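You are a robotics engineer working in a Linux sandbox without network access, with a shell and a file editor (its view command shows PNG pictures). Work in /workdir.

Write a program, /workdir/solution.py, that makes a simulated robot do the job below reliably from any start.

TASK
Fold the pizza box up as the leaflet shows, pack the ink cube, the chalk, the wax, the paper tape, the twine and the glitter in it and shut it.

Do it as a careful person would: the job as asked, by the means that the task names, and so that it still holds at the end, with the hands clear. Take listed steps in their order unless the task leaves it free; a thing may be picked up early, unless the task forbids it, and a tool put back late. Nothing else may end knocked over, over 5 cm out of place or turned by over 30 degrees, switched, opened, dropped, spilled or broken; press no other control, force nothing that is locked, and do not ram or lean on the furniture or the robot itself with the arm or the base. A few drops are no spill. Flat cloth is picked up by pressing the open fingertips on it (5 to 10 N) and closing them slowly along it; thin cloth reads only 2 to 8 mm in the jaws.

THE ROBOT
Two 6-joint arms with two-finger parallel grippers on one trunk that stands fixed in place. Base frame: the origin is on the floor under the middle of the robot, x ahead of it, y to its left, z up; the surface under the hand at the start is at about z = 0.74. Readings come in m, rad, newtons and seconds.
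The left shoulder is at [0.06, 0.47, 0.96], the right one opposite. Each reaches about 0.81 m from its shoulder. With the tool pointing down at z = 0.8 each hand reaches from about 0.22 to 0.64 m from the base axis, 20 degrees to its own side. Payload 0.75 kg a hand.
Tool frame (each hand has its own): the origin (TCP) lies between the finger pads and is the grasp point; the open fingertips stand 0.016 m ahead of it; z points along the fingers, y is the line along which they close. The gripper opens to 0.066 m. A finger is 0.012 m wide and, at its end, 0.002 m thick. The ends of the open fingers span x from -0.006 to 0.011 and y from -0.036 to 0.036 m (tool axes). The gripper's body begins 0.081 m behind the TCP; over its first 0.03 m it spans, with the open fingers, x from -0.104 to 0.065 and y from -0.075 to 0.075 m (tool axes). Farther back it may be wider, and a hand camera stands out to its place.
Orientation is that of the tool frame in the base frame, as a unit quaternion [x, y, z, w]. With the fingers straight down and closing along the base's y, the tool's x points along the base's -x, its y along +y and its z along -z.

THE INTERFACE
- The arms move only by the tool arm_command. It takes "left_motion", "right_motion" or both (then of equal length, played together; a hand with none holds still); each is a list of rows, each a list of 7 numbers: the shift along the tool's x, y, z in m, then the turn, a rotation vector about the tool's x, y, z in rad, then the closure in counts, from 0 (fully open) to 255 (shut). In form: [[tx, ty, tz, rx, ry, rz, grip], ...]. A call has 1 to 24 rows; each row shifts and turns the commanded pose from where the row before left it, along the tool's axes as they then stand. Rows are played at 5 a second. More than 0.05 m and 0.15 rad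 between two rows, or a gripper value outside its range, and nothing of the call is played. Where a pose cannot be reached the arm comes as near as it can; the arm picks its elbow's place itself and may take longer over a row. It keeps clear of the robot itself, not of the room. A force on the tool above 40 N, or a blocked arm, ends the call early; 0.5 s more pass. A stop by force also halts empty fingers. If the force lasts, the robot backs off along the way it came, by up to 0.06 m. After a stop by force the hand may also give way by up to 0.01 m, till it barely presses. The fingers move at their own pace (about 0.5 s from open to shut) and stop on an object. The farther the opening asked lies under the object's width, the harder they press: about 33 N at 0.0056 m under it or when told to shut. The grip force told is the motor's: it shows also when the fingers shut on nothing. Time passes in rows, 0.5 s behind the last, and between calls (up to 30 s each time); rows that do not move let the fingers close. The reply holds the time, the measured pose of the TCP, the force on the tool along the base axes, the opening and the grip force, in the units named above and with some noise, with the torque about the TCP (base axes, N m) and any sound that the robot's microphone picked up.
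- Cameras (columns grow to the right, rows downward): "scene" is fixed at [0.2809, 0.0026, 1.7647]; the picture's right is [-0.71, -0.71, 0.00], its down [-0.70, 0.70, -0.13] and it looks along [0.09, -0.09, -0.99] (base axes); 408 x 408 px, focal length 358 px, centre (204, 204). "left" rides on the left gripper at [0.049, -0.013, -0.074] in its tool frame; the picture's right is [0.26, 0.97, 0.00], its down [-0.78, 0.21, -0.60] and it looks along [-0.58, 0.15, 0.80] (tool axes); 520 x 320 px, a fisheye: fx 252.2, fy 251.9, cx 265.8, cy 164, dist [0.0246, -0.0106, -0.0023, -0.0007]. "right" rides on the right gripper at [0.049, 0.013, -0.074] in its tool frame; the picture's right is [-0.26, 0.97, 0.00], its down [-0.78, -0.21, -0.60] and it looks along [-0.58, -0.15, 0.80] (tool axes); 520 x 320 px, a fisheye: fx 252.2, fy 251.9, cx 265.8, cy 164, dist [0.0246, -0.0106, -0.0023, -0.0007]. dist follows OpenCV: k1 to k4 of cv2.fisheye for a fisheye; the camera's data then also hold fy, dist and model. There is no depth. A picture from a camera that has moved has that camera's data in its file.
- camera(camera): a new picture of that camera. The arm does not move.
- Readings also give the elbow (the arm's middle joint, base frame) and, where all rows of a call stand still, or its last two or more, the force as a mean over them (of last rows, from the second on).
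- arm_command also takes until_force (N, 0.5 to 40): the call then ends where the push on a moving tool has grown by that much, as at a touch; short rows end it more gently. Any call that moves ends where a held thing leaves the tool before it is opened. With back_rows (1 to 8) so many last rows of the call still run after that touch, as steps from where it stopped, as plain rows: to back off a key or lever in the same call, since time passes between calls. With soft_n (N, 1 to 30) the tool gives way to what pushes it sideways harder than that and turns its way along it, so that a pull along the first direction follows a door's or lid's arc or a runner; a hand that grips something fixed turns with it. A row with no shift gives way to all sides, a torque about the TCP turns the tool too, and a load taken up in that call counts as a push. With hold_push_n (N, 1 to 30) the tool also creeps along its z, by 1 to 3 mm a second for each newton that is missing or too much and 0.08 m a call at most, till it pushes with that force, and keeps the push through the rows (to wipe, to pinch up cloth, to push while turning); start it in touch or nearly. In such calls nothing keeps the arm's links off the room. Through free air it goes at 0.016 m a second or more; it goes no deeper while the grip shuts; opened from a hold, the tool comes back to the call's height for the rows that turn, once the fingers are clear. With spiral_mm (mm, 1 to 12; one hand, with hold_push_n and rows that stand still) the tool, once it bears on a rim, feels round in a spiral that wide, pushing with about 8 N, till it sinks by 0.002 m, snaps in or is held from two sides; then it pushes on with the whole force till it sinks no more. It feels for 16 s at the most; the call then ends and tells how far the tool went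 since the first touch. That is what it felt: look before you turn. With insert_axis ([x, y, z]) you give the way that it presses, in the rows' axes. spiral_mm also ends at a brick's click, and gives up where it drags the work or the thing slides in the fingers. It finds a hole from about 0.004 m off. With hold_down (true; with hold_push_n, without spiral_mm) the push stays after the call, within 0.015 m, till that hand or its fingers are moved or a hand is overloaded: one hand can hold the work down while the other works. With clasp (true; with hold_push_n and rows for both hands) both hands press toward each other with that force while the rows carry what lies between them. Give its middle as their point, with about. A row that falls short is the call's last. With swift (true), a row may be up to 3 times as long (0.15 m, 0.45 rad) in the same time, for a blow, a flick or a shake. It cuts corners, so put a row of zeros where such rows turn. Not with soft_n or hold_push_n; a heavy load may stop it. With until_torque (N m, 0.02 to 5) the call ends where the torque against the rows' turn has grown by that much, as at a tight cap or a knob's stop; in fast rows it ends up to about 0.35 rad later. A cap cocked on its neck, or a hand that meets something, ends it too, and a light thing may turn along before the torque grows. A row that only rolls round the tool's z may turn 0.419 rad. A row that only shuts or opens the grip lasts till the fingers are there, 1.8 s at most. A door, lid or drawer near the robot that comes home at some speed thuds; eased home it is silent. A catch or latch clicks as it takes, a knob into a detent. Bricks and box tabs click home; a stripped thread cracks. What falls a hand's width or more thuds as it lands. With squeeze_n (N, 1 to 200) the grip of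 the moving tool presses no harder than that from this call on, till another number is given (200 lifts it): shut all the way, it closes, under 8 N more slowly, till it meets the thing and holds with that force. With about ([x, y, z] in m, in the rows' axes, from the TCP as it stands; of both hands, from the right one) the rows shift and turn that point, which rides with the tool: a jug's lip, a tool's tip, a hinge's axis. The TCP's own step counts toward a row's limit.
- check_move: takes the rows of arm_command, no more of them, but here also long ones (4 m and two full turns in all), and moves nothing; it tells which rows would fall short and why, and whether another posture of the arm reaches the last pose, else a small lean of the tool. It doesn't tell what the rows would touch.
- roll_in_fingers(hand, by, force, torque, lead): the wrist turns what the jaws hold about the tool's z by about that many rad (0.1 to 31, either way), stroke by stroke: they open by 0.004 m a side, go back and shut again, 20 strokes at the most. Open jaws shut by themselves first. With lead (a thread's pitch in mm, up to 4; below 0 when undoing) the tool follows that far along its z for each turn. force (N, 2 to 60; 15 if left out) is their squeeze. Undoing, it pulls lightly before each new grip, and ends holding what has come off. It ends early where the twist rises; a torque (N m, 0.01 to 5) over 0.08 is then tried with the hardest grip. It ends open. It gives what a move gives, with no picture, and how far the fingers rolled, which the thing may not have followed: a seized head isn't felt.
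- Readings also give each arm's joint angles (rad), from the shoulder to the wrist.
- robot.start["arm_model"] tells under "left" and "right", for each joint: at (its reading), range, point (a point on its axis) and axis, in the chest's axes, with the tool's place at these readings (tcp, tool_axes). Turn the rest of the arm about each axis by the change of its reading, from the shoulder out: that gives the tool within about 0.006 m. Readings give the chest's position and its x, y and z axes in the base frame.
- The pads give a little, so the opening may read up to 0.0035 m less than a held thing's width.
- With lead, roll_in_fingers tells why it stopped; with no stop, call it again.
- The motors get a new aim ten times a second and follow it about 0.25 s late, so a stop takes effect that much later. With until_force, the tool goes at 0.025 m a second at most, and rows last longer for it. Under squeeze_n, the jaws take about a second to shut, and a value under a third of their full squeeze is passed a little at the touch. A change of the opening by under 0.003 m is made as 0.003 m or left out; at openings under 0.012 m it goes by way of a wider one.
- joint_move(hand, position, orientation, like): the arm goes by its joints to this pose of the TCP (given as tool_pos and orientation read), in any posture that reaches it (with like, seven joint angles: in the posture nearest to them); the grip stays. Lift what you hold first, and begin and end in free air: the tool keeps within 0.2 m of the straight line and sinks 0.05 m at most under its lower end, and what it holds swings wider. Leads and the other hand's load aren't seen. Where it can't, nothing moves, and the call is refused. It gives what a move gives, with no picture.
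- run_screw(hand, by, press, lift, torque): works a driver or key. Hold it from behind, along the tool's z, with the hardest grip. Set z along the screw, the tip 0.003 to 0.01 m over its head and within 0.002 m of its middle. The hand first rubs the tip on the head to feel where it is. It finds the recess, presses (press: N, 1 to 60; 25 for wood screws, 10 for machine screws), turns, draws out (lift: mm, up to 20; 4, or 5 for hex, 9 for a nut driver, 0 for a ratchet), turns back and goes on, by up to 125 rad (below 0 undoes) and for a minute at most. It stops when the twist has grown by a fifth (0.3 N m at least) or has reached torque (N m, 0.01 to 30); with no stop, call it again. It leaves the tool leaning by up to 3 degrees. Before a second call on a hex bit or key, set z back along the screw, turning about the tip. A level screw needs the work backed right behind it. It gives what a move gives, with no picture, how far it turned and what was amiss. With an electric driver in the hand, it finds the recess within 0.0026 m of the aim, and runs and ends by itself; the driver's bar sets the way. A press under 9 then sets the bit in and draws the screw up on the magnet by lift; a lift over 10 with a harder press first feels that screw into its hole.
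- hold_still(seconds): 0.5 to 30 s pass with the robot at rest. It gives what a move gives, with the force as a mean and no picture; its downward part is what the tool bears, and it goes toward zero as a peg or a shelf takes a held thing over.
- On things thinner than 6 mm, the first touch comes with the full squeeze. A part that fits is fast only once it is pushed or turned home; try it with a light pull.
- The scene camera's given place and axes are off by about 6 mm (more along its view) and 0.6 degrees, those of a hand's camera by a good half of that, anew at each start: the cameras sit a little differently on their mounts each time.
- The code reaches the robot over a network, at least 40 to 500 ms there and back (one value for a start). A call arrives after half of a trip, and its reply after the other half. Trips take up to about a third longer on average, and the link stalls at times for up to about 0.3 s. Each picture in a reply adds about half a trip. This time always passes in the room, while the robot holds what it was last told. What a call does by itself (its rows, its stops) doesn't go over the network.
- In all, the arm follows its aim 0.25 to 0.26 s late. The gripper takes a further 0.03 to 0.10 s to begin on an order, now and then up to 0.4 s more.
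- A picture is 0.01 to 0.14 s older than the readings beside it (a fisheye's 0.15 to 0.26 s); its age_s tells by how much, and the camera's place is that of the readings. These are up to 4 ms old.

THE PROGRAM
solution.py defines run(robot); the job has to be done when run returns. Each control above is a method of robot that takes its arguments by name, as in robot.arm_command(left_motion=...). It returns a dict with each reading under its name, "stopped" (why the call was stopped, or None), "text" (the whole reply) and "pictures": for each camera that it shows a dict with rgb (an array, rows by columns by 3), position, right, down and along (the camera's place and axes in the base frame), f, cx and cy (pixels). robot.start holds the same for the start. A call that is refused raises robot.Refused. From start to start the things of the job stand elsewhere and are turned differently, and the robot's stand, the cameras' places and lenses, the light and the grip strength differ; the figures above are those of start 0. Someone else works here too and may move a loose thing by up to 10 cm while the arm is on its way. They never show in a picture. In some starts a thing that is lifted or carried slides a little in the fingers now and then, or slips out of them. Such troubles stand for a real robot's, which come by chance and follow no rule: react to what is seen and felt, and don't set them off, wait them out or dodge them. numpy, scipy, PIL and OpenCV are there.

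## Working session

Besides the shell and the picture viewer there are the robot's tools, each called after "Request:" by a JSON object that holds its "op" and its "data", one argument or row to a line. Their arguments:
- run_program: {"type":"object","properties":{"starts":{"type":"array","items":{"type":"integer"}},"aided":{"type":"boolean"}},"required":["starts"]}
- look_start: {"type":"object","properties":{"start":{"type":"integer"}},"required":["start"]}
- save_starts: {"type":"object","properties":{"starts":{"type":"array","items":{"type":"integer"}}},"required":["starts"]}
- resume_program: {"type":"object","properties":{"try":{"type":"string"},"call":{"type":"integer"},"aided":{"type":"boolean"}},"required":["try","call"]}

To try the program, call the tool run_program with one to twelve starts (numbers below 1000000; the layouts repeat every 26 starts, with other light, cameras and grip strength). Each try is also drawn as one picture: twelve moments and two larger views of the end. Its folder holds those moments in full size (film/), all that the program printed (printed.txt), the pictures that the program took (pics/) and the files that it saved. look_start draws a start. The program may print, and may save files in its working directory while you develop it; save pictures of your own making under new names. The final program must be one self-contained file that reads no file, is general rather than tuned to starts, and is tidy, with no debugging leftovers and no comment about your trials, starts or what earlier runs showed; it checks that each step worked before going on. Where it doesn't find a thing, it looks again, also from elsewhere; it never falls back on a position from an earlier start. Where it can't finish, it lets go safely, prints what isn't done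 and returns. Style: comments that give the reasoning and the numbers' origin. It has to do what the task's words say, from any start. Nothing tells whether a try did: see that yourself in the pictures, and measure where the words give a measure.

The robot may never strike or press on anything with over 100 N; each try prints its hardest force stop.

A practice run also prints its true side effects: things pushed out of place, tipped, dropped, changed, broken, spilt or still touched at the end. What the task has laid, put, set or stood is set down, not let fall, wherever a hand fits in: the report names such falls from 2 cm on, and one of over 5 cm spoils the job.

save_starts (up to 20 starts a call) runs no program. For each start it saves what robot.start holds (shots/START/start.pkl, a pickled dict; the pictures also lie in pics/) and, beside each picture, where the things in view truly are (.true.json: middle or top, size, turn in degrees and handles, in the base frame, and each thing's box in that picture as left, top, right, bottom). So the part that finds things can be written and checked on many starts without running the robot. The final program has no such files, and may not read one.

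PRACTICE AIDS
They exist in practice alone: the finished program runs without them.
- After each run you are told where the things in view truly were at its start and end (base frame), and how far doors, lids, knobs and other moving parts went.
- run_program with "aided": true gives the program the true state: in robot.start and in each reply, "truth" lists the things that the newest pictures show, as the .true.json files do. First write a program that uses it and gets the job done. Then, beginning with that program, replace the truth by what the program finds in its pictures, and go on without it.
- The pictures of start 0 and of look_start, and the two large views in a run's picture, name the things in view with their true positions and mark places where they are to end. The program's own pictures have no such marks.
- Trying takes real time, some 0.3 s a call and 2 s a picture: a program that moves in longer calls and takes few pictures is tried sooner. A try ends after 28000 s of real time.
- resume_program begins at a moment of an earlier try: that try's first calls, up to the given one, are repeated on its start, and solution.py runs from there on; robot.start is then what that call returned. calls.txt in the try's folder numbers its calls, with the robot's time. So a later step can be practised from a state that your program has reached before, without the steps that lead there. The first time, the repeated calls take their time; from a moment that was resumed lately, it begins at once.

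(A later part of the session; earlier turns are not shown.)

```bash
cd /workdir && cat src/80_fold.py src/85_pack.py
```

```text
# ---------------------------------------------------------------- folding

KEPT = 0.57                              # the share of its greatest bend that a crease keeps, as measured
FRONT = carried_by("front")


class Folder(Planner):
    """The steps of the leaflet. Each crease is bent well past its place, kept there for two seconds and eased back."""

    def __init__(self, robot):
        super().__init__(robot)
        self.more = dict.fromkeys(CREASES, 0.0)          # degrees to bend further where a crease has kept too little

    def catch_edge(self, stroke, grip):
        """Press a fingertip against the cut edge of a flap that lies flat."""
        box = self.box
        beside = stroke.on_edge(box, 0, off=0.004)
        down = line(stroke.arm.goal, raised(beside, 0.008), 0.02) + line(raised(beside, 0.008), beside, 0.003)
        across = [beside] * 2 + [stroke.on_edge(box, 0, off=0.002)] + [stroke.on_edge(box, 0, f) for f in (0, 2, 4, 6)]
        across += [stroke.on_edge(box, 2, f) for f in np.linspace(8, grip, 3)]
        # The fingertip bears on the table with 3 N till it has the edge, so that it cannot ride over the card.
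        self.push(stroke.arm, down + [aim._replace(push=aim.push - 3 * UP) for aim in across])

    def lift_edge(self, stroke):
        """Lift a flat flap by its cut edge and lay it down again. Tells how far it got."""
        arm, box, angle, asked = stroke.arm, self.box, 0.0, 2.0
        grip = 14 * (WALL / stroke.length) ** 0.5            # N; a shorter flap is the stiffer lever
        self.catch_edge(stroke, grip)
        while asked < angle + 35 and angle < stroke.LIFT:
            # The push follows the flap's true angle, which lags behind the one asked for.
            push = stroke.on_edge(box, angle, grip).push
            self.push(arm, [stroke.on_edge(box, asked + more)._replace(push=push) for more in (2, 4)])
            asked += 4
            rise, run_on = stroke.lifted(box, arm.now)
            if run_on > 0.016:                               # the edge has slipped off the pad
                self.push(arm, [Aim(arm.now.p + UP * 0.005, arm.goal.R, OPEN)])
                break
            angle = rise
        else:
            back = zip(np.linspace(angle, 10, 4), np.linspace(grip, 0.3 * grip, 4))
            self.push(arm, [stroke.on_edge(box, a, f) for a, f in back] + [stroke.on_edge(box, 10, off=0.004)])
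        self.hands.move(arm, raised(stroke.on_edge(box, 0, off=0.004), 0.04), rest=1)
        self.estimate.loosen(0.006, 4)
        return angle

    def bend_flap(self, stroke):
        """Push a flap that stands off the table over, and ease it back."""
        arm, box, end = stroke.arm, self.box, stroke.end
        start = box.angles[stroke.name]
        angles = np.r_[np.arange(start, 45, 3), np.arange(max(45, start), end - 15, 5)]
        forces = np.interp(angles, [20, 60, 90], [10, 7, 5]) * (WALL / stroke.length) ** 0.5
        ramp = [stroke.behind(box, start, f) for f in np.linspace(0, forces[0], 4)[:-1]]
        self.push(arm, line(arm.goal, stroke.behind(box, start, off=0.005), 0.006) + ramp
                  + [stroke.behind(box, a, f) for a, f in zip(angles, forces)])
        asked, got = angles[-1], stroke.bent(box, arm.now)
        for _ in range(4):
            if got < end - 3:
                more = np.linspace(asked, asked + min(20, end - got), 4)[1:]
                self.push(arm, [stroke.behind(box, a, 5) for a in more])
                asked, got = more[-1], stroke.bent(box, arm.now)
        self.hands.wait(2)
        rest = KEPT * got - 8
        back = [stroke.behind(box, a, f) for a, f in zip(np.linspace(got, rest, 8), np.linspace(3, 0, 8))]
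        clear = stroke.behind(box, rest, off=0.004)
        self.push(arm, back + [clear] + line(clear, raised(clear, 0.038)))
        self.hands.move(arm, arm.goal._replace(width=OPEN), rest=2)
        self.estimate.loosen(0.006, 3)

    def fold_flap(self, name, arms, stations, wanted):
        """Bend a side, a wing or the lid's flap so that it comes to rest at about the wanted angle."""
        stroke = self.get_ready(FlapStroke.options(arms, name, wanted / KEPT + self.more[name], stations)).stroke
        if self.box.angles[name] < 6:
            lifted = self.lift_edge(stroke)
            self.estimate.expect({name: 0.6 * max(0, lifted - 11)}, 2)     # the first 11 degrees are elastic
            if lifted < 17 or not self.look(stroke.arm):
                raise Failed("its edge slipped off the finger")
        self.bend_flap(stroke)
        self.measure({name: range(0, 130, 4)}, stroke.arm)
        self.more[name] += np.clip(wanted - self.box.angles[name], 0, 6) / KEPT

    def fold_ear(self, name, arm):
        hands = self.hands
        stroke = self.get_ready(EarStroke.options([arm], name, 86 / KEPT + self.more[name])).stroke
        box = self.box
        start = box.angles[name]
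        hands.follow({arm: line(arm.goal, stroke.aim(box, start, 0.04), 0.015) + [stroke.aim(box, start)]}, rest=4, squeeze_n=10)
        if arm.opening < 0.0005:
            raise Failed("the fingers missed it")
        hands.follow({arm: [stroke.aim(box, a) for a in np.linspace(start, stroke.end, 24)]})
        hands.wait(2)
        back, last = [stroke.aim(box, a) for a in np.linspace(stroke.end, 95, 9)], stroke.aim(box, 90, upright=88)
        hands.follow({arm: back + line(back[-1], last, 0.003) + [last, last._replace(width=0.03)]}, rest=2)
        hands.move(arm, raised(arm.goal, 0.04), raised(arm.goal._replace(width=OPEN), 0.05), rest=2, squeeze_n=200)
        self.estimate.expect({stroke.side: 82}, 4)
        self.estimate.loosen(0.003, 2)
        self.measure({name: range(0, 130, 5)}, arm)
        self.more[name] = 8

    def raise_front(self):
        stroke = self.get_ready(FrontStroke.options(self.arms, "front", 88, (0, -15, 15))).stroke
        arm, paths = stroke.arm, [(stroke.RAISE, (42, 32, 20))]
        if self.box.angles["top"] < 15:
            paths.insert(0, (stroke.BREAK, (2, 28, 7)))
            if self.lift_edge(stroke) < 17 or not self.look(arm, {"front": (0, 3, 6), "top": range(0, 20, 3)}):
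                raise Failed("its edge slipped off the finger")
        box = self.box
        for path, rest in paths:
            ramp = [stroke.against(box, *path[0, :3], path[0, 3] * share) for share in (0, 0.3, 0.6)]
            over = [stroke.against(box, *node) for a, b in zip(path, path[1:]) for node in np.linspace(a, b, 8)[1:]]
            self.push(arm, line(arm.goal, stroke.against(box, *path[0, :3], off=0.006), 0.006) + ramp + over)
            self.hands.wait(2)
            back = [stroke.against(box, *node) for node in np.linspace(path[-1], (*rest, 0), 10)]
            self.push(arm, back + [stroke.against(box, *rest, off=0.006)])
        self.hands.move(arm, raised(arm.goal._replace(width=OPEN), 0.05), rest=2)
        self.estimate.loosen(0.006, 3)
        self.measure({"front": range(0, 70, 6), "top": range(0, 70, 8)}, arm)

    def roll_front(self):
        """Roll the wall's top and the inner wall over, and press the tabs home."""
        hands, plan = self.hands, self.get_ready(RollStroke.options(self.arms))
        stroke, arm, box = plan.stroke, plan.stroke.arm, self.box
        path = np.vstack([stroke.start(box), stroke.PATH])
        hands.move(arm, stroke.aim(box, *path[0], off=0.016), step=0.015)
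        for a, b in zip(path, path[1:]):
            hands.rub(self.braced(arm, [stroke.aim(box, *node) for node in np.linspace(a, b, 9)[1:]]))
        shut = stroke.aim(box, *stroke.SHUT)._replace(width=0.0)
        with suppress(Slipped):
            hands.follow(self.braced(arm, [aim._replace(width=0.0) for aim in line(arm.goal, shut, 0.002)]), rest=4, squeeze_n=9)
        self.estimate.expect(dict(zip(FRONT, stroke.SHUT)), 1)
        self.let_go()
        self.latch(hands.other(arm), plan.box.carry(plan.helps[1], box))
        hands.move(arm, raised(arm.goal, 0.04), raised(arm.goal._replace(width=OPEN), 0.06), rest=2)
        # The doubled wall has trapped the front ears, and they hold the sides upright.
        self.estimate.expect(dict.fromkeys(["side+", "side-", "front ear+", "front ear-"], 90), 2)
        self.estimate.loosen(0.005, 3)
        self.measure(UNROLLED, arm)

    def latch(self, arm, aims):
        """Press the ridge of the wall that the other hand pinches, which drives the tabs into their slots."""
        hands, pincher, way = self.hands, self.hands.other(arm), 0.2 * self.box.axes[:, 0] - UP
        self.travel(arm, aims[0])
        hands.move(arm, aims[1], step=0.004)
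        hands.heard = ""
        for force in (5, 10, 14, 16, 18, 20, 22, 24):        # N; they click at about 20
            hands.rub({arm: [aims[1]._replace(push=force * way)] * 2}, rest=1)
            if hands.heard.count("click") >= 2:
                break
        # Without the friction of the pinch the same push seats the tabs fully.
        hands.rub({pincher: [pincher.goal, pincher.goal._replace(width=0.02)]}, rest=2, squeeze_n=200)
        hands.follow({arm: [aims[1]._replace(push=force * way)] * 2}, rest=4)
        hands.follow({arm: [aims[1]] + line(aims[1], raised(aims[1], 0.03), 0.01)})

    def raise_back(self):
        hands, stroke = self.hands, self.get_ready(BackStroke.options(self.arms, 95)).stroke
        arm, box = stroke.arm, self.box
        start = box.angles["back"]
        hands.follow({arm: line(arm.goal, stroke.aim(box, start, 0.03), 0.015) + [stroke.aim(box, start)]}, rest=4, squeeze_n=10)
        if arm.opening < 0.0005:
            raise Failed("the fingers missed the wing")
        hands.follow({arm: [stroke.aim(box, a) for a in np.linspace(start, stroke.end, 32)]})
        hands.wait(2)
        hands.follow({arm: [stroke.aim(box, a) for a in np.linspace(stroke.end, 50, 12)] + [stroke.aim(box, 50, 0.03)]}, rest=2)
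        hands.move(arm, backed(arm.goal, 0.04), backed(arm.goal._replace(width=OPEN), 0.06), rest=2, squeeze_n=200)
        self.estimate.expect({"lid": 0}, 3)
        self.estimate.loosen(0.005, 3)
        self.measure({"back": range(0, 70, 2)}, arm)

    def lid_strokes(self):
        return LidStroke.options(self.arms, "back", 90, (0, -20, 20))

    def lower_lid(self, stroke, hold):
        """Stand the back wall up and bend the lid down till its flap is about to pass over the front wall."""
        hands, arm, other, box = self.hands, stroke.arm, self.hands.other(stroke.arm), self.box
        self.park(arm)
        self.travel(other, hold[0])
        self.look(other)
        hold, way = box.carry(hold, self.box)[1], -0.2 * other.side * box.axes[:, 1] - UP
        hands.follow({other: line(other.goal, hold, 0.004) + [hold._replace(push=f * way) for f in (3, 6, 9)]})
        self.arrive(arm, stroke.outline(self.box)[0])
        box = self.box
        start = box.angles["back"], box.angles["lid"]
        hands.move(arm, stroke.aim(box, *start, off=0.015), step=0.015)
        hands.move(arm, stroke.aim(box, *start), step=0.005)
        nodes = np.r_[np.linspace(start, (90, start[1]), 9)[1:], np.linspace((90, start[1]), (90, 45), 17)[1:]]
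        hands.follow({arm: [stroke.aim(box, *node, 1.5) for node in nodes]})
        hands.follow({other: [hold, raised(hold, 0.004)] + line(raised(hold, 0.004), backed(hold, 0.08))})
        hands.follow({arm: [stroke.aim(box, 90, a, 1.5) for a in np.linspace(45, stroke.LOWERED, 9)[1:]]}, rest=1)
        self.estimate.expect({"back": 89, "lid": stroke.LOWERED}, 3)
        self.estimate.loosen(0.006, 2)
        self.look(arm)

    def shut_lid(self):
        self.let_go()
        hands, plan = self.hands, self.arrange(self.lid_strokes())
        stroke, arm, other = plan.stroke, plan.stroke.arm, hands.other(plan.stroke.arm)
        self.lower_lid(stroke, plan.box.carry(plan.helps[0], self.box))
        box, ahead = self.box, self.box.axes[:, 0]
        hands.move(arm, stroke.jig(box, *stroke.TUCK[0]), step=0.004)
        above, clear, stop = plan.box.carry(plan.helps[1], box)
        self.travel(other, above)
        hands.follow({other: line(above, clear, 0.015) + line(clear, stop, 0.003)})
        for a, b in zip(stroke.TUCK, stroke.TUCK[1:]):
            aims = [stroke.jig(box, *node) for node in np.linspace(a, b, 5)[1:]]
            hands.rub({arm: aims, other: [stop._replace(push=-max(0, aim.push @ ahead) * ahead) for aim in aims]})
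        # A flap that has missed the way in stands on the front wall and keeps the lid from following.
        entered = arm.now.p[2] - arm.goal.p[2] < 0.005
        if entered:
            hands.rub({arm: line(arm.goal, stroke.aim(box, 90, stroke.TUCKED, 2), 0.004)})
            hands.follow({arm: [stroke.aim(box, 90, bend, f) for bend, f in ((85, 3), (90, 4), (90, 7)) for _ in range(3)]})
        hands.move(other, clear, raised(clear, 0.08))
        hands.follow({arm: line(arm.goal, raised(arm.goal, 0.02), 0.004) + line(raised(arm.goal, 0.02), raised(arm.goal, 0.08))})
        if not entered:
            raise Failed("the flap did not go in")
        self.estimate.expect({"flap": 88}, 5)
        self.estimate.loosen(0.005, 3)
        self.measure(UNSHUT)


# The angles among which the front wall's and the lid's creases are sought.
UNROLLED = {"front": range(40, 91, 5), "top": range(20, 91, 10), "inner": range(0, 91, 10)}
UNSHUT = {"back": range(35, 96, 5), "lid": range(0, 96, 5)}


# ---------------------------------------------------------------- packing

# Six places on the floor (mm) that leave a finger's room between the things and to the walls.
SLOTS = list(product((-22, 34), (-50, 0, 50)))
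Errand = namedtuple("Errand", "arm grasp via place slot")


def grasps(thing, seen):
    """Ways (price, aim) to take a thing by its sides. The tool leans only about the line of the jaws, so that the pads
    lie flat on it. The tips stay 3 mm over what it stands on, and the jaws leave it 4 mm a side."""
    if thing.width:
        jaws = [(seen.yaw + a, thing.width if a % 180 else thing.length) for a in range(0, 360, 90)]
    else:
        jaws = [(a, thing.length) for a in range(0, 360, 30)]
    options = []
    for (yaw, size), lean in product(jaws, (0, -15, 15, -30, 30)):
        R = about(toward(yaw), lean) @ attitude(0, 0, yaw - 90)
        depth = (thing.height / 2 - 3) * MM - TIP_HALF * abs(R[2, 0])
        tip = seen.foot + UP * thing.height / 2 * MM - R[:, 2] * depth / R[2, 2]
        options.append((abs(lean) / 150 + (size - (thing.width or size)) / 40, Aim(tip, R, (size + 8) * MM)))
    return options


class Packer(Folder):

    SURE = 0.66                          # in a hand's picture true sightings score over 0.75, false ones under 0.62
    CARRY = 0.048                        # a thing's underside over the table: 7 mm over the side walls, and no more

    def on_ground(self, point):
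        """The point on the table, a board or the box's floor that lies under this one."""
        on_board = any(cv2.pointPolygonTest(np.float32(corners[:, :2]), tuple(point[:2]), False) > 0 for corners in self.boards)
        in_box = depth_in("floor", self.box.local(point)) > 0
        return np.array([*point[:2], TABLE_Z + (CARD if in_box else BOARD[2] if on_board else 0)])

    def sight(self, view, colours, thing, near, radius):
        """Look for a thing around a point in a hand's picture, and tell whether it is there."""
        seen = find_thing(view, colours, thing, self.on_ground(near), radius)
        if self.on_ground(seen.foot)[2] != seen.foot[2]:
            seen = find_thing(view, colours, thing, self.on_ground(seen.foot), 0.03)
        if seen.score > self.SURE:
            self.things[thing] = seen
        return seen.score > self.SURE

    def glance(self, arm):
        picture, colours = self.shoot(arm)
        return self.estimate.view(arm.name, picture), colours

    def seek(self, thing):
        """Find a thing from near by: where it was, in the box, on the boards, and all over the table."""
        table = [np.array([x, y, TABLE_Z]) for x in (0.28, 0.48) for y in (0.2, -0.2, 0.38, -0.38)]
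        for place in [self.things[thing].foot, self.box.origin] + [corners.mean(0) for corners in self.boards] + table:
            arm = self.nearest_arm(place)
            with suppress(Failed):
                self.turn_to(arm, self.on_ground(place), 0.12)
                if self.sight(*self.glance(arm), thing, place, 0.16):
                    return
        raise Failed("it is not to be found")

    def free_slots(self, thing):
        taken = [self.box.local(seen.foot)[:2] for other, seen in self.things.items() if other is not thing]
        return [slot for slot in SLOTS if all(np.linalg.norm(place - slot) > 40 for place in taken)]

    def carried(self, grasp, via, place, foot):
        """The corners of the way on which a thing, taken where its underside is at `foot`, gets over its place."""
        start = raised(grasp, TABLE_Z + self.CARRY - foot[2])
        end = raised(place, self.CARRY - CARD)
        return [start] + [Aim(np.r_[point[:2], end.p[2]], end.R, end.width) for point in via] + [end]

    def errands(self, thing, arm, grasp):
        """Ways (price, errand) to bring a thing from this grasp to a free place. Each arm fills its own side first."""
        box, seen = self.box, self.things[thing]
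        beside = box.at(-10, np.copysign(135, box.local(seen.foot)[1]), 0)
        turns_tried = wrap(box.yaw - seen.yaw, 90) + np.arange(-135, 136, 15)
        for slot, degrees, via in product(self.free_slots(thing), turns_tried, ([], [beside])):
            R = about(UP, degrees)
            place = Aim(box.at(*slot, 3) + R @ (grasp.p - seen.foot), R @ grasp.R, grasp.width)
            askew = abs(wrap(seen.yaw + degrees - box.yaw, 90)) if thing.width else 0
            yield ((50 - slot[1] * arm.side) / 100 + abs(degrees) / 600 + askew / 100 + 0.1 * len(via),
                   Errand(arm, grasp, via, place, slot))

    def plan_errand(self, thing, arms):
        """The roomiest way to bring a thing into the box."""
        foot, best = self.things[thing].foot, (2 * NO_ROOM, None)
        walls = [name for name in NAMES if name not in carried_by("back")]
        around = self.clutter(thing) + [Obstacle(self.box.standing(walls), 0.006, -0.001),
                                        Obstacle(self.box.standing(carried_by("back")), 0.025, 0.004)]

        def cost(errand, limit):
            way = through(self.carried(errand.grasp, errand.via, errand.place, foot), 0.04)
            return crowding(errand.arm, [errand.grasp] + way + [errand.place], around, limit)

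        for arm in arms:
            for price, grasp in cheapest(grasps(thing, self.things[thing]),
                                         lambda aim, limit: crowding(arm, [raised(aim, 0.06), aim], around, limit), 10):
                for more, errand in cheapest(self.errands(thing, arm, grasp), cost, 1, min(NO_ROOM, best[0] - price)):
                    best = (price + more, errand)
        if best[1] is None:
            raise Failed("no hand can bring it into the box")
        return best[1]

    def hover(self, thing):
        """Bring a hand over a thing, till a last look finds it where the grasp was planned. Gives the errand."""
        for _ in range(5):
            planned, errand = self.things[thing], self.plan_errand(thing, self.arms)
            self.park(self.hands.other(errand.arm))
            self.travel(errand.arm, backed(errand.grasp, 0.06)._replace(width=OPEN))
            if not self.sight(*self.glance(errand.arm), thing, planned.foot, 0.12):
                self.seek(thing)
                continue
            seen = self.things[thing]
            turned = wrap(seen.yaw - planned.yaw, 90 if thing.width == thing.length else 180)
            if np.linalg.norm(seen.foot - planned.foot) < 0.012 and abs(turned) < 12:
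                R = about(UP, turned)
                return errand._replace(grasp=errand.grasp._replace(p=seen.foot + R @ (errand.grasp.p - planned.foot), R=R @ errand.grasp.R))
        raise Failed("it is never where it was just seen")

    def pick(self, thing, errand):
        hands, arm, grasp = self.hands, errand.arm, errand.grasp
        others = self.obstacles(self.box, but=thing)
        _, (wide,) = roomiest(arm, [(-more * 10, [grasp._replace(width=grasp.width + more)]) for more in (0.02, 0.01, 0)], others, np.inf)
        hands.follow({arm: through([arm.goal, backed(wide, 0.025)], 0.012) + line(backed(wide, 0.025), wide, 0.005)}, rest=1)
        if arm.now.p[2] - wide.p[2] > 0.008:
            raise Failed("a finger has landed on it")
        hands.follow({arm: [grasp._replace(width=0.0)]}, rest=5, squeeze_n=12)       # N; the things weigh a few grams
        if abs(arm.opening + 0.009 - grasp.width) > 0.007:
            raise Failed("the fingers did not get it")

    def set_down(self, arm, place):
        """Lower what the hand holds till it stands, whether or not it has slid in the fingers, and let go."""
        touch = raised(place._replace(width=0.0), -0.002)
        self.hands.follow({arm: line(arm.goal, raised(touch, 0.012), 0.012) + line(raised(touch, 0.012), touch, 0.003)}, rest=1)
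        self.hands.follow({arm: [touch._replace(width=arm.opening + 0.008)]}, rest=2)
        self.hands.move(arm, backed(arm.goal, 0.02), raised(backed(arm.goal, 0.02), 0.03), step=0.008, squeeze_n=200)
        self.hands.move(arm, raised(arm.goal._replace(width=OPEN), 0.01), rest=2)

    def pack(self, thing):
        self.let_go()
        hands, errand = self.hands, self.hover(thing)
        arm, box, seen = errand.arm, self.box, self.things[thing]
        self.pick(thing, errand)
        way = [aim._replace(width=0.0) for aim in self.carried(errand.grasp, errand.via, errand.place, seen.foot)]
        held = errand.grasp.p - seen.foot
        try:
            hands.follow({arm: line(arm.goal, way[0], 0.01) + through(way, 0.02)}, rest=1)
            self.estimate.drift(arm)
            self.estimate.loosen(0.002, 1)
            if not self.look(arm):
                raise Failed("the box is not to be made out")
            self.set_down(arm, box.carry([errand.place], self.box)[0])
        except (Failed, hands.robot.Refused):
            if arm.opening > 0.01:
                self.set_down(arm, arm.now._replace(p=self.on_ground(arm.now.p) + UP * held[2]))
            raise
        finally:
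            self.things[thing] = seen._replace(foot=self.on_ground(arm.now.p + arm.now.R[:, 2] * 0.03), score=0)
        self.estimate.loosen(0.002, 1)
        self.look(arm)
        if not self.sight(*self.glance(arm), thing, self.box.at(*errand.slot, 3), 0.05):
            self.seek(thing)
```

```bash
cd /workdir && cat src/90_run.py src/dbg.py mk.sh fake.py vt.py
```

```text
# ---------------------------------------------------------------- the job

# What is to be done, how, the test of whether it is, and the creases to look for again after a mishap.
Step = namedtuple("Step", "what act done sought")


class Job(Packer):

    TRIES = 5

    def bent_to(self, **least):
        return lambda: all(self.box.angles[name] >= degrees for name, degrees in least.items())

    def crease_step(self, name, act, least):
        return Step(f"fold the {name.strip('+-')} up" + {"+": " on the left", "-": " on the right"}.get(name[-1], ""),
                    act, self.bent_to(**{name: least}), {name: range(0, 130, 3)})

    def flap_step(self, name, arms, stations, wanted, least):
        return self.crease_step(name, partial(self.fold_flap, name, arms, stations, wanted), least)

    def steps(self, arms):
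        """The leaflet's steps, with the packing before the last; of each pair that of the first arm comes first."""
        anywhere = (0, -25, 25, -50, 50)
        return (
            [self.flap_step("side" + arm.mark, [arm], anywhere, 82, 72) for arm in arms]
            + [self.crease_step(ear + arm.mark, partial(self.fold_ear, ear + arm.mark, arm), 75)
               for arm in arms for ear in ("front ear", "back ear")]
            + [Step("raise the front wall", self.raise_front, self.bent_to(front=30, top=12),
                    {"front": range(0, 70, 3), "top": range(0, 70, 5)}),
               Step("roll the front wall over and lock it", self.roll_front, self.bent_to(front=84, top=75, inner=75), UNROLLED)]
            # A wing that leans outward would land on the side wall. The flap is to press against the front wall.
            + [self.flap_step("wing" + arm.mark, [arm], (184, 164, 204), 95, 88) for arm in arms]
            + [self.flap_step("flap", self.arms, anywhere, 64, 55),
               Step("raise the back wall", self.raise_back, self.bent_to(back=30), {"back": range(0, 70, 2)}),
               Step("make room for the lid", self.make_room, None, None)]
            + [Step(f"pack the {thing.name}", partial(self.pack, thing), partial(self.packed, thing), None) for thing in THINGS]
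            + [Step("shut the lid", self.shut_lid, self.bent_to(back=80, lid=84), UNSHUT)])

    def make_room(self):
        """Where both hands can shut the box they can also fill it; and it is best slid while it is empty."""
        self.let_go()
        with suppress(NoRoom):
            self.arrange(self.lid_strokes())

    def get_bearings(self):
        for arm in self.arms:
            self.hands.jump(arm, self.home(arm))
        self.survey()
        self.calibrate()
        self.survey()

    def carry_out(self, step):
        """Do a step till it is seen to be done; after each mishap, with the hands withdrawn, look at everything anew."""
        for count in range(self.TRIES):
            try:
                if count:
                    self.withdraw()
                    self.survey()
                    if step.sought:
                        self.measure(step.sought)
                if not (step.done and step.done()):
                    step.act()
                if not step.done or step.done():
                    return True
                print(f"{step.what}: not as it should be yet")
            except (Failed, self.hands.robot.Refused) as why:
                print(f"{step.what}: {why}")
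        return False

    def do(self):
        """Gives the steps that are not done."""
        if not self.carry_out(Step("find the box and the things", self.get_bearings, None, None)):
            return self.steps(self.arms)
        # The side that is folded second has the first in the way of the holding hand, so the easier one comes first.
        steps = self.steps(sorted(self.arms, key=lambda arm: self.plan(self.box, FlapStroke.options([arm], "side" + arm.mark, 143, (0,))).total))
        while steps and self.carry_out(steps[0]):
            steps.pop(0)
        return steps


def run(robot):
    job = Job(robot)
    left = job.do()
    job.withdraw()
    for arm in job.arms:
        with suppress(Failed, robot.Refused):
            job.park(arm)
    print("Not done: " + "; ".join(step.what for step in left) if left else "The box is folded, packed and shut.")


# ---- development helpers
import pickle, time, sys, types, traceback
np.set_printoptions(precision=1, suppress=True, linewidth=200)
TN = {"right side": "side-", "left side": "side+", "right back ear": "back ear-", "left back ear": "back ear+",
      "right front ear": "front ear-", "left front ear": "front ear+", "right lid wing": "wing-", "left lid wing": "wing+",
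      "back wall": "back", "front wall": "front", "wall top": "top", "inner wall": "inner", "lid": "lid", "lid flap": "flap"}
short = lambda k: k.replace("front ear", "fe").replace("back ear", "be").replace("side", "s").replace("wing", "w")
LOGF = None


def log(*a):
    global LOGF
    if LOGF is None:
        LOGF = open("log.txt", "a")
    print(*a, file=LOGF, flush=True)


def truth_of(reply):
    out = {}
    for t in reply.get("truth") or []:
        n = t["name"]
        if n == "pizza box":
            out["box"] = (*t["centre"], wrap(t["yaw"] + 90), t["tilt"])
        elif n.startswith("pizza box ") and "now" in t:
            out[TN.get(n[10:], n[10:])] = t["now"]
        elif n in [x.name for x in THINGS]:
            out[n] = (*t["centre"], t["yaw"], t.get("tilt", 0))
    return out


def draw(view, box, tg=None, sc=2):
    im = cv2.resize(view.picture["rgb"][..., ::-1], None, fx=sc, fy=sc, interpolation=cv2.INTER_CUBIC)
    for n in NAMES:
        uv = view.project(box.on(n, RINGS[n]))
        cv2.polylines(im, [np.round(np.clip((uv + 0.5) * sc - 0.5, -4000, 4000) * 8).astype("i4")], True, (255, 128, 0), 1, cv2.LINE_AA, 3)
    if tg is not None:
        for u in tg:
            cv2.circle(im, tuple(np.round((u + 0.5) * sc - 0.5).astype(int)), 1, (0, 200, 0), -1)
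    return im


class Counting:
    def __init__(self, robot):
        self._r, self.n, self.start, self.Refused, self.truth = robot, 0, robot.start, robot.Refused, {}
        self.known, self.job, self.t = {}, None, 0

    def __getattr__(self, name):
        def call(**kw):
            try:
                r = getattr(self._r, name)(**kw)
            except self.Refused as e:
                log("   !! refused after call", self.n, name, str(e)[:200]); raise
            self.n += 1
            self.t = r.get("t", self.t)
            self.truth = truth_of(r); self.known.update(self.truth)
            if name == "camera" and self.job is not None:
                E = self.job.estimate
                pickle.dump((kw["camera"], r["pictures"][kw["camera"]], dict(self.known), dict(self.truth), E.mean.copy(), E.cov.astype("f8")), open(f"cam{self.n:04d}.pkl", "wb"))
            if r.get("stopped"):
                log("   !! call", self.n, name, "stopped:", r["stopped"][:150])
            if r.get("heard"):
                log("   !! call", self.n, "heard", r["heard"])
            if "out of reach" in r["text"]:
                log("   !! call", self.n, [l for l in r["text"].split("\n") if "out of reach" in l][0][:250])
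            if VERBOSE and name == "arm_command" and self.job is not None:
                PENDING.append(self.n)
            return r
        return call


VERBOSE, PENDING = True, []


def register():
    m = types.ModuleType("devsol")
    for k, v in list(globals().items()):
        if isinstance(v, type) and v.__module__ in ("<run_path>", "__main__", "solution", "devsol", "lay", "builtins", __name__):
            v.__module__ = "devsol"
            setattr(m, k, v)
    sys.modules["devsol"] = m


def save_state(name, job):
    register()
    keep, job.hands.robot = job.hands.robot, None
    pickle.dump((keep.n, job), open(name + ".pkl", "wb"))
    job.hands.robot = keep


def load_state(path, robot):
    register()
    robot.n, job = pickle.load(open(path, "rb"))
    job.hands.robot, robot.job = robot, job
    return job


def tstr(W, both=False):
    t = W.hands.robot.truth
    f = (lambda k: f"{short(k)}={round(t[k])}/{round(W.box.angles[k])}") if both else (lambda k: f"{short(k)}={round(t[k])}")
    return " ".join(f(k) for k in CREASES if k in t and (abs(t[k]) > 1.5 or both and abs(W.box.angles[k]) > 2))


def err(W):
    t = W.hands.robot.truth.get("box")
    return np.r_[(W.box.origin - t[:3])[:2] * 1000, W.box.yaw - t[3]] if t else "?"


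def _wrap(cls, name, after=None, before=None):
    old = getattr(cls, name)
    def new(self, *a, **k):
        if before: before(self, *a, **k)
        t0 = time.process_time()
        out = old(self, *a, **k)
        if after: after(self, out, time.process_time() - t0, *a, **k)
        return out
    setattr(cls, name, new)


def _n(W): return f"[{W.hands.robot.n}]"
def _pose(b): return np.r_[b.origin[:2] * 1000, b.yaw].round()


def instrument():
    def fit(E, out, dt, camera, *a, **k): E.last = f"{out[3]:.2f}"
    _wrap(Estimate, "fit", fit)
    _wrap(Workshop, "look", lambda W, out, dt, arm, sought=None, **k: log(_n(W), "look", arm.name[0], list(sought or ""), out, W.estimate.last, "err", err(W), tstr(W, True)))
    _wrap(Workshop, "watch", lambda W, out, dt, *a: out and log(_n(W), "watch: MOVED", _pose(W.box), err(W)))
    def survey(W, out, dt):
        t = W.hands.robot.truth
        log(_n(W), "survey", _pose(W.box), W.estimate.last, err(W), "boards", len(W.boards), "leaflet", W.leaflet and np.round(np.array(W.leaflet)[:, :2] * 1000).tolist(),
            " ".join(f"{k.name[:5]}:{s.score:.2f}" + (f"/{np.linalg.norm(s.foot[:2] - t[k.name][:2]) * 1000:.0f}" if k.name in t else "") for k, s in W.things.items()), f"{dt:.1f}s")
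    _wrap(Workshop, "survey", survey)
    _wrap(Planner, "slide", None, lambda W, move: log(_n(W), "slide", _pose(W.box), "by", move * [1000, 1000, 1]))
    def arranged(W, plan, dt, strokes):
        s = plan.stroke
        log(_n(W), f"plan {s.name} {s.arm.name} {plan.total:.2f} st={s.station} sw={s.sideways} flip={s.flip} up={getattr(s, 'upright', '')} end={s.end:.0f}", _pose(plan.box),
            [plan.box.local(h[-1].p).round() for h in plan.helps], f"{dt:.1f}s")
    _wrap(Planner, "arrange", arranged)
    _wrap(Folder, "lift_edge", lambda W, out, dt, s: log(_n(W), "lifted", round(out), tstr(W)))
    def sight(W, out, dt, view, colours, thing, near, radius):
        t, s = W.hands.robot.truth.get(thing.name), W.things[thing]
        log(_n(W), "sight", thing.name, out, f"{s.score:.2f}", (s.foot * 1000).round(), round(s.yaw), "local", W.box.local(s.foot).round(), "err", t and ((s.foot[:2] - t[:2]) * 1000).round(), t and round(t[3]), t and t[4])
    _wrap(Packer, "sight", sight)
    _wrap(Packer, "plan_errand", lambda W, e, dt, thing, arms: log(_n(W), "errand", e.arm.name, e.slot, "via", len(e.via), "lean", round(np.degrees(np.arccos(-e.grasp.R[2, 2]))), "jaws", round(bearing(e.grasp.R[:, 1])), "->", round(bearing(e.place.R[:, 1]) - W.box.yaw), f"{dt:.1f}s"))

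    def followed(H, out, dt, paths, *a, **k):
        W = H.robot.job
        if W is None or min(arm.goal.p[2] for arm in paths) > TABLE_Z + 0.11 and not sys._getframe(2).f_code.co_name.endswith("lid"): return
        f = sys._getframe(2)
        while f.f_code.co_name in ("move", "push", "rub", "new"): f = f.f_back
        log("     ", _n(W), f.f_code.co_name, *[f"{arm.name[0]} {W.box.local(arm.now.p).round()} lag {((arm.now.p - arm.goal.p) @ W.box.axes * 1000).round()} F {arm.force.round()} o {arm.opening * 1000:.0f}" for arm in paths], "|", tstr(W), err(W))
    _wrap(Hands, "follow", followed)
    def begin(W, step):
        log(f"== {_n(W)} t={W.hands.robot.t:.0f} cpu={time.process_time():.0f} {step.what}")
        save_state(f"at{W.hands.robot.n:04d}", W)
    _wrap(Job, "carry_out", None, begin)
    _wrap(Workshop, "withdraw", None, lambda W: log(_n(W), "WITHDRAW", "".join(traceback.format_exception(sys.last_exc)[-3:]) if getattr(sys, "last_exc", None) else ""))
    global print
    import builtins
    def print(*a, **k):
        if "file" not in k: log("PRINT", *a)
        builtins.print(*a, **k)


def start_job(robot):
    instrument()
    robot = Counting(robot)
    job = robot.job = Job(robot)
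    return job


def resume_job(robot, path):
    instrument()
    return load_state(path, Counting(robot))


def go_on(job, first, last=None):
    """Carry out the steps from the one whose words hold `first`, up to and with the one that holds `last`."""
    steps = job.steps(job.arms)
    names = [s.what for s in steps]
    i = [k for k, n in enumerate(names) if first in n][0]
    j = [k for k, n in enumerate(names) if last in n][-1] if last else len(names)
    for s in steps[i:j + 1]:
        if not job.carry_out(s):
            print("gave up:", s.what); return False
    return True


_run = run


def run(robot):
    instrument()
    robot = Counting(robot)
    init = Job.__init__
    def new(self, r):
        init(self, r); robot.job = self
    Job.__init__ = new
    _run(robot)
    log("END", robot.n, robot.t, time.process_time())
#!/bin/bash
# usage: mk.sh experiment.py  -> solution.py
cd /workdir; cat src/[0-9]*.py src/dbg.py "$@" > solution.py; python3 -m py_compile solution.py
from lay import *
class Rob:
    class Refused(Exception): pass
    def __init__(s,start): s.start=start; s.n=0; s.rows=0
    def arm_command(s,**k):
        s.n+=1; m=[v for n,v in k.items() if n.endswith('_motion')]
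        assert len({len(x) for x in m})==1 and 1<=len(m[0])<=24
        for x in m:
            x=np.array(x); assert (np.linalg.norm(x[:,:3],axis=1)<0.05).all() and (np.linalg.norm(x[:,3:6],axis=1)<0.15).all()
        s.rows+=len(m[0]); return {"stopped":None,"text":""}
    def joint_move(s,**k): s.n+=1; return {}
    def hold_still(s,**k): s.n+=1; return {}
AFTER={"side":81,"front ear":86,"back ear":86,"wing":95,"flap":63,"back":43}
class Fake(Job):
    def __init__(s,robot):
        super().__init__(Rob(robot.start)); H=s.hands; s.size=0.003
        def take(r):
            for a in s.arms: a.q=a.wanted.copy(); a.opening=max(a.width,s.size)
            return r
        H.take=take
    def look(s,arm,sought=None,reach=0):
        s.hands.robot.n+=1
        if sought and not(list(sought)==["front","top"] and len(sought["front"])==3):
            k=list(sought)
            if k==["front","top"]: s.estimate.expect(dict(front=48,top=29,inner=3),1)
            elif k==FRONT: s.estimate.expect(dict.fromkeys(k,90),1)
            elif k==["back","lid"]: s.estimate.expect(dict.fromkeys(k,90),1)
            else: s.estimate.expect({k[0]:AFTER[k[0].strip("+-")]},1)
        return True
    def watch(s,*a): s.hands.robot.n+=1; return False
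    def survey(s):
        for a in s.arms: s.park(a)
    def glance(s,arm): return None,None
    def sight(s,v,c,thing,near,r):
        if r==0.05: s.things[thing]=Sighting(1,near,s.box.yaw)
        return True
    def slide(s,move):
        super().slide(move); b=s.box; s.log+=" [%.0f %.0f %.0f]"%(b.origin[0]*1000,b.origin[1]*1000,b.yaw)
    def arrange(s,st):
        p=super().arrange(st); s.log+=" %s%s%.1f"%(short(p.stroke.name),p.stroke.arm.name[0].upper(),p.total); return p
    def pick(s,thing,e):
        s.size=e.grasp.width-0.009; super().pick(thing,e); s.size=0.003
        s.log+=" %s%s%s/%d"%(thing.name[:2],e.arm.name[0].upper(),SLOTS.index(e.slot),np.degrees(np.arccos(-e.grasp.R[2,2]))+.5)
    TRIES=1
if __name__=="__main__":
  for i in map(int,sys.argv[1:]):
    W=shop(i,Fake); W.log="%2d [%.0f %.0f %.0f]"%(i,*W.box.origin[:2]*1000,W.box.yaw); t0=time.time()
    left=W.do()
    print(W.log,"| left",len(left),"calls",W.hands.robot.n,"rows",W.hands.robot.rows,"%.0fs"%(time.time()-t0),flush=True)
from lay import *
def load(run,n):
    cam,pic,known,truth,mean,cov=pickle.load(open(f'runs/{run}/cam{n:04d}.pkl','rb'))
    k=int(run.split('start')[1])
    at=sorted(glob.glob(f'runs/{run}/at*.pkl'))[0]
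    register(); job=pickle.load(open(at,'rb'))[1]
    E=job.estimate; E.believe(mean.copy(),cov.copy())
    return E,cam,pic,known,truth
def with_truth(E,known,spread=1):
    E.expect({k:v for k,v in known.items() if k in CREASES},spread)
if __name__=="__main__":
    ims=[]
    for a in sys.argv[2:]:
        run,n=a.split(':'); E,cam,pic,known,truth=load(run,int(n))
        with_truth(E,known); C=Colours(pic)
        mean,cov,view,share=E.fit(cam,pic,C,30)
        e=expected_edges(view,E.box(mean),C); sh,f=card_edges(C,e,3)
        im=cv2.resize(pic["rgb"][...,::-1],None,fx=1.5,fy=1.5,interpolation=cv2.INTER_CUBIC)
        for u,ok in zip(e.uv,f): cv2.circle(im,tuple(np.round((u+.5)*1.5-.5).astype(int)),1,(0,200,0) if ok else (255,0,0),-1)
        im=im[::-1,::-1].copy(); cv2.putText(im,a+" %.2f"%share,(3,14),0,0.5,(0,0,255),1); ims.append(im)
        print(a,share,{short(k):(round(known.get(k,0)),round(v)) for k,v in E.box(mean).angles.items() if abs(v)>2 or abs(known.get(k,0))>2})
    while len(ims)%2: ims.append(ims[0]*0)
    cv2.imwrite(sys.argv[1],np.vstack([np.hstack(ims[i:i+2]) for i in range(0,len(ims),2)]))
```

```bash
cd /workdir && ls runs | tail -8 && ls runs/073_start0 | grep -v cam && grep -v "^      " runs/073_start0/log.txt | cut -c1-220 | head -120; cat lay.py
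```

```text
072_start16
072_start2
072_start23
072_start7
073_start0
073_start1
073_start3
073_start5
at0000.pkl
at0026.pkl
at0052.pkl
at0081.pkl
at0097.pkl
at0112.pkl
at0128.pkl
at0143.pkl
at0183.pkl
calls.txt
film
film.png
log.txt
pics
printed.txt
solution.py
== [0] t=0 cpu=1 find the box and the things
[3] watch: MOVED [362. -15.  -4.] [ 2.2 -1.4  0.3]
[4] survey [362. -14.  -4.] 0.99 [1.7 0.1 0.3] boards 2 leaflet [[621.0, -293.0], [732.0, 191.0]] ink c:0.77/3 chalk:0.71/4 wax:0.65/3 paper:0.58/3 twine:0.79/1 glitt:0.79/2 4.8s
[6] look l [] True 0.90 err [-6.6 -2.7  0.5] 
[8] look l [] True 0.80 err [-6.  -3.2  0.4] 
[11] look l [] True 0.81 err [-7.1 -3.6  0.5] 
[13] look l [] True 0.83 err [-6.9 -3.5  0.5] 
[16] look r [] True 0.93 err [-5.9 -2.5  0.5] 
[18] look r [] True 0.95 err [-6.  -2.6  0.5] 
[21] look r [] True 0.87 err [-6.  -2.2  0.4] 
[23] look r [] True 0.83 err [-5.7 -2.   0.4] 
[26] survey [354. -16.  -4.] 0.98 [-5.7 -2.   0.4] boards 2 leaflet [[614.0, -294.0], [726.0, 191.0]] ink c:0.76/6 chalk:0.70/4 wax:0.64/6 paper:0.55/5 twine:0.78/5 glitt:0.79/7 4.7s
== [26] t=65 cpu=14 fold the side up on the left
[26] plan side+ left 0.78 st=0 sw=0 flip=1 up= end=144 [354. -16.  -4.] [array([  0., -28.,   6.])] 0.7s
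[28] look r [] True 0.71 err [-5.5 -1.6  0.3] 
[32] look l [] True 0.98 err [-5.3 -1.5  0.3] 
[43] lifted 25 s+=9
[44] look l [] True 0.93 err [-4.5 -1.4  0.1] s+=9/9
[52] look l ['side+'] True 0.85 err [-5.3 -2.4 -0.1] s+=82/80 fe+=-7/0 be+=-7/0
== [52] t=122 cpu=17 fold the side up on the right
[53] plan side- right 1.50 st=-25 sw=0 flip=1 up= end=144 [360. -22.  -7.] [array([-25.,   8.,   6.])] 9.5s
[57] look l [] True 0.55 err [-3.1 -2.3 -0.2] s+=82/80 fe+=-7/0 be+=-7/0
[62] look r [] True 0.77 err [-3.5 -2.3 -0.3] s+=82/81 fe+=-7/0
[72] lifted 25 s+=82 fe+=-7 s-=8
[73] look r [] True 0.77 err [-4.6 -2.5  0.2] s+=82/81 fe+=-7/0 s-=8/9
[81] look r ['side-'] True 0.96 err [-4.3 -2.3 -0.3] s+=82/81 fe+=-7/0 s-=81/81 fe-=-2/0
== [81] t=194 cpu=28 fold the front ear up on the left
[82] plan front ear+ left 0.57 st=0 sw=0 flip=1 up=70 end=151 [366. -12.  -3.] [array([ -0., -35.,   4.])] 0.5s
[86] look r [] True 1.00 err [-4.2 -2.4 -0.2] s+=82/81 s-=81/81 fe-=-2/0 be-=-2/0
[91] look l [] True 0.60 err [-4.  -2.3 -0.2] s+=82/81 fe+=-7/0 s-=81/81 fe-=-2/0 be-=-2/0
[97] look l ['front ear+'] True 0.79 err [-4.5 -1.2 -0.4] s+=82/83 fe+=86/85 s-=81/81 fe-=-2/0
== [97] t=247 cpu=30 fold the back ear up on the left
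[98] plan back ear+ left 0.59 st=0 sw=0 flip=-1 up=70 end=151 [365. -12.  -3.] [array([ -0., -35.,   4.])] 0.4s
[102] look r [] True 1.00 err [-5.1 -2.1 -0.4] s+=82/83 fe+=86/86 s-=81/81 fe-=-2/0
[106] look l [] True 0.88 err [-4.7 -2.4 -0.5] s+=82/83 be+=-7/0 s-=81/81 fe-=-2/0
[112] look l ['back ear+'] True 0.96 err [-5.5 -1.2 -0.5] s+=82/83 fe+=86/86 be+=86/85 s-=81/81 fe-=-2/0
== [112] t=286 cpu=31 fold the front ear up on the right
[113] plan front ear- right 0.55 st=0 sw=0 flip=-1 up=70 end=151 [364. -12.  -3.] [array([0., 5., 4.])] 0.5s
[117] look l [] True 0.98 err [-4.5 -0.7 -0.4] s+=82/83 fe+=86/85 be+=86/85 s-=81/81
[122] look r [] True 0.89 err [-3.3 -0.7 -0. ] s+=82/83 fe+=86/86 be+=86/85 s-=81/80
[128] look r ['front ear-'] True 0.90 err [-3.3 -0.5  0.2] s+=82/82 fe+=86/86 be+=85/85 s-=81/81 fe-=85/85
== [128] t=335 cpu=33 fold the back ear up on the right
[129] plan back ear- right 0.55 st=0 sw=0 flip=1 up=70 end=151 [365. -12.  -3.] [array([-0.,  5.,  4.])] 0.4s
[133] look l [] True 1.00 err [-3.2 -0.4  0.1] s+=82/82 fe+=86/86 be+=85/85 s-=81/81 fe-=85/85
[137] look r [] True 0.89 err [-3.6 -0.3  0.1] s+=82/82 fe+=86/86 be+=85/85 s-=81/80
[143] look r ['back ear-'] True 0.90 err [-2.9 -1.2 -0.1] s+=82/82 fe+=86/86 be+=85/85 s-=81/81 fe-=85/85 be-=85/85
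== [143] t=375 cpu=35 raise the front wall
[144] slide [364. -13.  -3.] by [30. 30. -8.]
[149] look l [] True 0.98 err [-3.6 -1.3 -0.1] s+=82/82 fe+=86/86 be+=85/85 fe-=85/85 be-=85/85
[155] look l [] True 0.98 err [-4.  -0.7 -0.1] s+=81/82 fe+=86/86 be+=85/85 be-=85/85
[155] plan front right 1.51 st=15 sw=-15 flip=1 up= end=88 [397.  15. -11.] [array([46., 15.,  4.])] 15.4s
[157] look l [] True 0.92 err [-3.7 -0.4 -0.1] s+=81/82 fe+=86/86 be+=85/85 be-=85/85
[162] look r [] True 0.88 err [-4.1 -0.7 -0.1] s+=81/82 fe+=85/86 fe-=85/85 be-=85/85
[172] lifted 28 front=2 s+=81 fe+=85 fe-=85 be-=85
[173] look r ['front', 'top'] True 0.88 err [-3.6 -1.1 -0.6] front=2/0 top=1/5 s+=81/82 fe+=85/86 fe-=85/85 be-=85/85
[183] look r ['front', 'top'] True 0.89 err [-3.4  0.5 -0.6] front=50/46 top=21/32 inner=4/0 s+=80/82 fe+=86/86 s-=80/81 be-=85/85
== [183] t=470 cpu=53 roll the front wall over and lock it
[184] plan front right 0.89 st=-55 sw=-15 flip=1 up= end=90 [395.  22. -13.] [array([35., 30.,  4.]), array([-46.,  41.,  45.])] 1.9s
[188] look l [] True 0.91 err [-3.6  0.8 -0.5] front=50/46 top=21/31 inner=4/0 s+=80/82 fe+=86/86 be-=85/85
[192] look r [] True 0.97 err [-3.5 -0.7 -0.3] top=21/29 inner=4/0 s+=80/82 fe+=86/86 be+=85/85 fe-=85/85 be-=85/85
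   !! call 212 heard click, click
[217] look r ['front', 'top', 'inner'] True 0.92 err [-4.   0.2 -0.3] front=89/90 top=89/21 inner=90/91 s+=89/89 fe+=90/90 s-=89/89 fe-=90/90 be-=85/85
PRINT roll the front wall over and lock it: not as it should be yet
[217] WITHDRAW 
[226] survey [393.  26. -12.] 0.98 [-3.7 -0.8 -0.2] boards 2 leaflet [[615.0, -293.0], [727.0, 191.0]] ink c:0.76/5 chalk:0.69/3 wax:0.64/4 paper:0.58/4 twine:0.79/4 glitt:0.79/6 5.0s
[228] look l ['front', 'top', 'inner'] True 0.95 err [-3.1 -1.2 -0.2] front=89/83 top=89/74 inner=90/23 s+=89/89 be+=85/85 s-=89/89 fe-=90/90 be-=85/85
[228] plan front right 0.99 st=-55 sw=-15 flip=1 up= end=90 [394.  26. -12.] [array([10., 30.,  5.]), array([-46.,  41.,  45.])] 1.7s
[230] look l [] True 0.91 err [-2.8 -1.3 -0.3] front=89/87 top=89/72 inner=90/21 s+=89/90 fe+=90/90 be+=85/85 be-=85/85
[234] look r [] True 0.95 err [-3.  -0.9 -0.3] front=89/88 top=89/71 inner=90/21 s+=89/90 fe+=90/90 be+=85/85 fe-=90/90
   !! call 256 arm_command stopped: stopped in row 3 (left hand): the force on the tool passed its limit at 48 N (the readings are from after the stop); the commanded pose is now the mea
PRINT roll the front wall over and lock it: the move was stopped: stopped in row 3 (left hand): the force on the tool passed its limit at 48 N (the readings are from after the stop); the commanded pose is now the measure
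[256] WITHDRAW 
[266] survey [395.  29. -12.] 0.98 [-3.8 -1.2 -0.2] boards 2 leaflet [[615.0, -293.0], [727.0, 191.0]] ink c:0.75/4 chalk:0.70/3 wax:0.65/4 paper:0.59/4 twine:0.79/5 glitt:0.79/6 5.0s
[268] look l ['front', 'top', 'inner'] True 0.96 err [-3.7 -1.2 -0.2] front=89/86 top=88/63 s+=89/90 be+=85/85 s-=89/89 fe-=90/90 be-=85/85
[268] plan front right 1.03 st=-55 sw=-15 flip=1 up= end=90 [395.  29. -12.] [array([35., 30.,  5.]), array([-46.,  41.,  45.])] 1.9s
[270] look l [] True 0.88 err [-3.5 -1.6 -0.2] front=89/87 top=88/63 inner=90/31 s+=89/90 fe+=90/90 be+=85/85 be-=85/85
[274] look r [] True 0.93 err [-3.6 -1.4 -0.2] front=89/88 top=88/63 inner=91/31 s+=89/90 be+=85/85 fe-=90/90 be-=85/85
   !! call 295 arm_command stopped: stopped in row 3 (left hand): the force on the tool passed its limit at 47 N (the readings are from after the stop); the commanded pose is now the mea
PRINT roll the front wall over and lock it: the move was stopped: stopped in row 3 (left hand): the force on the tool passed its limit at 47 N (the readings are from after the stop); the commanded pose is now the measure
[295] WITHDRAW 
[305] survey [395.  32. -12.] 0.98 [-3.7 -0.8 -0.4] boards 2 leaflet [[615.0, -294.0], [727.0, 191.0]] ink c:0.78/4 chalk:0.69/2 wax:0.65/4 paper:0.57/4 twine:0.79/5 glitt:0.79/6 5.0s
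[307] look l ['front', 'top', 'inner'] True 0.89 err [-3.6 -1.  -0.4] front=89/70 top=88/21 s+=89/90 be+=85/85 s-=89/89 fe-=90/90 be-=85/85
[307] plan front right 0.91 st=-55 sw=-15 flip=1 up= end=90 [395.  32. -12.] [array([10., 30.,  5.]), array([-45.,  42.,  45.])] 1.6s
[309] look l [] True 0.54 err [-3.6 -1.1 -0.4] front=89/70 top=88/21 inner=91/71 s+=89/90 fe+=90/90 be+=85/85 be-=85/85
[313] look r [] True 0.86 err [-2.5 -2.1 -0.4] front=89/71 top=88/21 inner=91/71 s+=89/90 fe+=90/90 be+=85/85 fe-=90/90
   !! call 336 arm_command stopped: stopped in row 3 (left hand): the force on the tool passed its limit at 48 N (the readings are from after the stop); the commanded pose is now the mea
PRINT roll the front wall over and lock it: the move was stopped: stopped in row 3 (left hand): the force on the tool passed its limit at 48 N (the readings are from after the stop); the commanded pose is now the measure
[336] WITHDRAW 
[347] survey [396.  35. -13.] 0.97 [-3.4 -1.6 -0.6] boards 2 leaflet [[612.0, -307.0], [727.0, 191.0]] ink c:0.78/4 chalk:0.70/3 wax:0.66/5 paper:0.56/4 twine:0.79/5 glitt:0.79/6 5.2s
[349] look l ['front', 'top', 'inner'] True 0.91 err [-3.2 -2.  -0.5] front=89/70 top=92/21 inner=87/71 s+=90/90 be+=85/85 s-=90/89 fe-=90/90 be-=85/85
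[349] plan front right 0.93 st=-55 sw=-15 flip=1 up= end=90 [396.  35. -13.] [array([10., 30.,  5.]), array([-46.,  41.,  45.])] 1.6s
[351] look l [] True 0.54 err [-3.3 -2.2 -0.5] front=89/70 top=92/21 inner=87/71 s+=90/90 fe+=90/90 be+=85/85 be-=85/85
[355] look r [] True 0.84 err [-3.3 -2.1 -0.5] front=89/71 top=92/21 inner=87/71 s+=90/90 fe+=90/90 be+=85/85 fe-=90/90
   !! call 377 arm_command stopped: stopped in row 2 (left hand): the force on the tool passed its limit at 48 N (the readings are from after the stop); the commanded pose is now the mea
PRINT roll the front wall over and lock it: the move was stopped: stopped in row 2 (left hand): the force on the tool passed its limit at 48 N (the readings are from after the stop); the commanded pose is now the measure
[377] WITHDRAW 
PRINT Not done: roll the front wall over and lock it; fold the wing up on the left; fold the wing up on the right; fold the flap up; raise the back wall; make room for the lid; pack the ink cube; pack the chalk; pack the
END 385 930.0 103.455425575
import json,glob,pickle,time,sys,numpy as np
exec(''.join(open(f).read() for f in sorted(glob.glob('/workdir/src/[0-9]*.py'))+['/workdir/src/dbg.py']))
def layout(i):
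    T={}
    for f in glob.glob(f'/workdir/shots/{i}/**/*.true.json',recursive=True):
        j=json.load(open(f)); j=j if isinstance(j,list) else j.get('things',j)
        for t in j: T[t['name']]=t
    b=T['pizza box']
    box=Box(np.array([*b['centre'][:2],0.7415]),about(UP,wrap(b['yaw']+90)),{n:0 for n in CREASES})
    return box,T,pickle.load(open(f'/workdir/shots/{i}/start.pkl','rb'))
class Dummy:
    def __init__(s,start): s.start=start
def shop(i,cls):
    box,T,s=layout(i)
    W=cls(Dummy(s)); E=W.estimate
    E.mean[E.POSE]=[*box.origin[:2],np.radians(box.yaw)]
    for trio in (THINGS[:3],THINGS[3:]):
        c=np.array([T[t.name]['centre'] for t in trio]); d=max((a-b for a in c for b in c),key=np.linalg.norm)
        tb=[t for k,t in T.items() if k.endswith('board') and np.linalg.norm(np.array(t['centre'])-c.mean(0))<0.05]
        mid,yaw=(np.array(tb[0]['centre']),tb[0]['yaw']+90) if tb else (c.mean(0),bearing(d))
        W.boards.append(np.array([*mid[:2],0.748])+rectangle(0.24,0.085)@about(UP,yaw).T)
        for t in trio: W.things[t]=Sighting(1,np.array([*T[t.name]['centre'][:2],0.748]),T[t.name]['yaw'])
    pic=s['pictures']['scene']; C=Colours(pic); v=View(pic)
    move,_,_=find_box(v,C,box,[-2,0,2]); v=v.moved(np.array([-move[0],-move[1],0,0,0,0]))
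    W.leaflet=find_leaflet(v,C,box_outlines(box)+W.boards)
    return W
def why(arm, aims, obstacles):
    postures, room = arm.solve(aims)
    own = np.array([hand_points(aim) for aim in aims]); x, z = own[..., 0], own[..., 2]
    return "room %.0f plate %.0f table %.0f"%(room*1000, 1000*np.maximum(x - PLATE_X, z - PLATE_Z).min(), 1000*(z[:, -len(BODY_POINTS):].min() - TABLE_Z)), [round(1000*min(hand_gap(a,p) for a in aims)) for p in [PLATE_EDGE]+[o.points for o in obstacles]]
```

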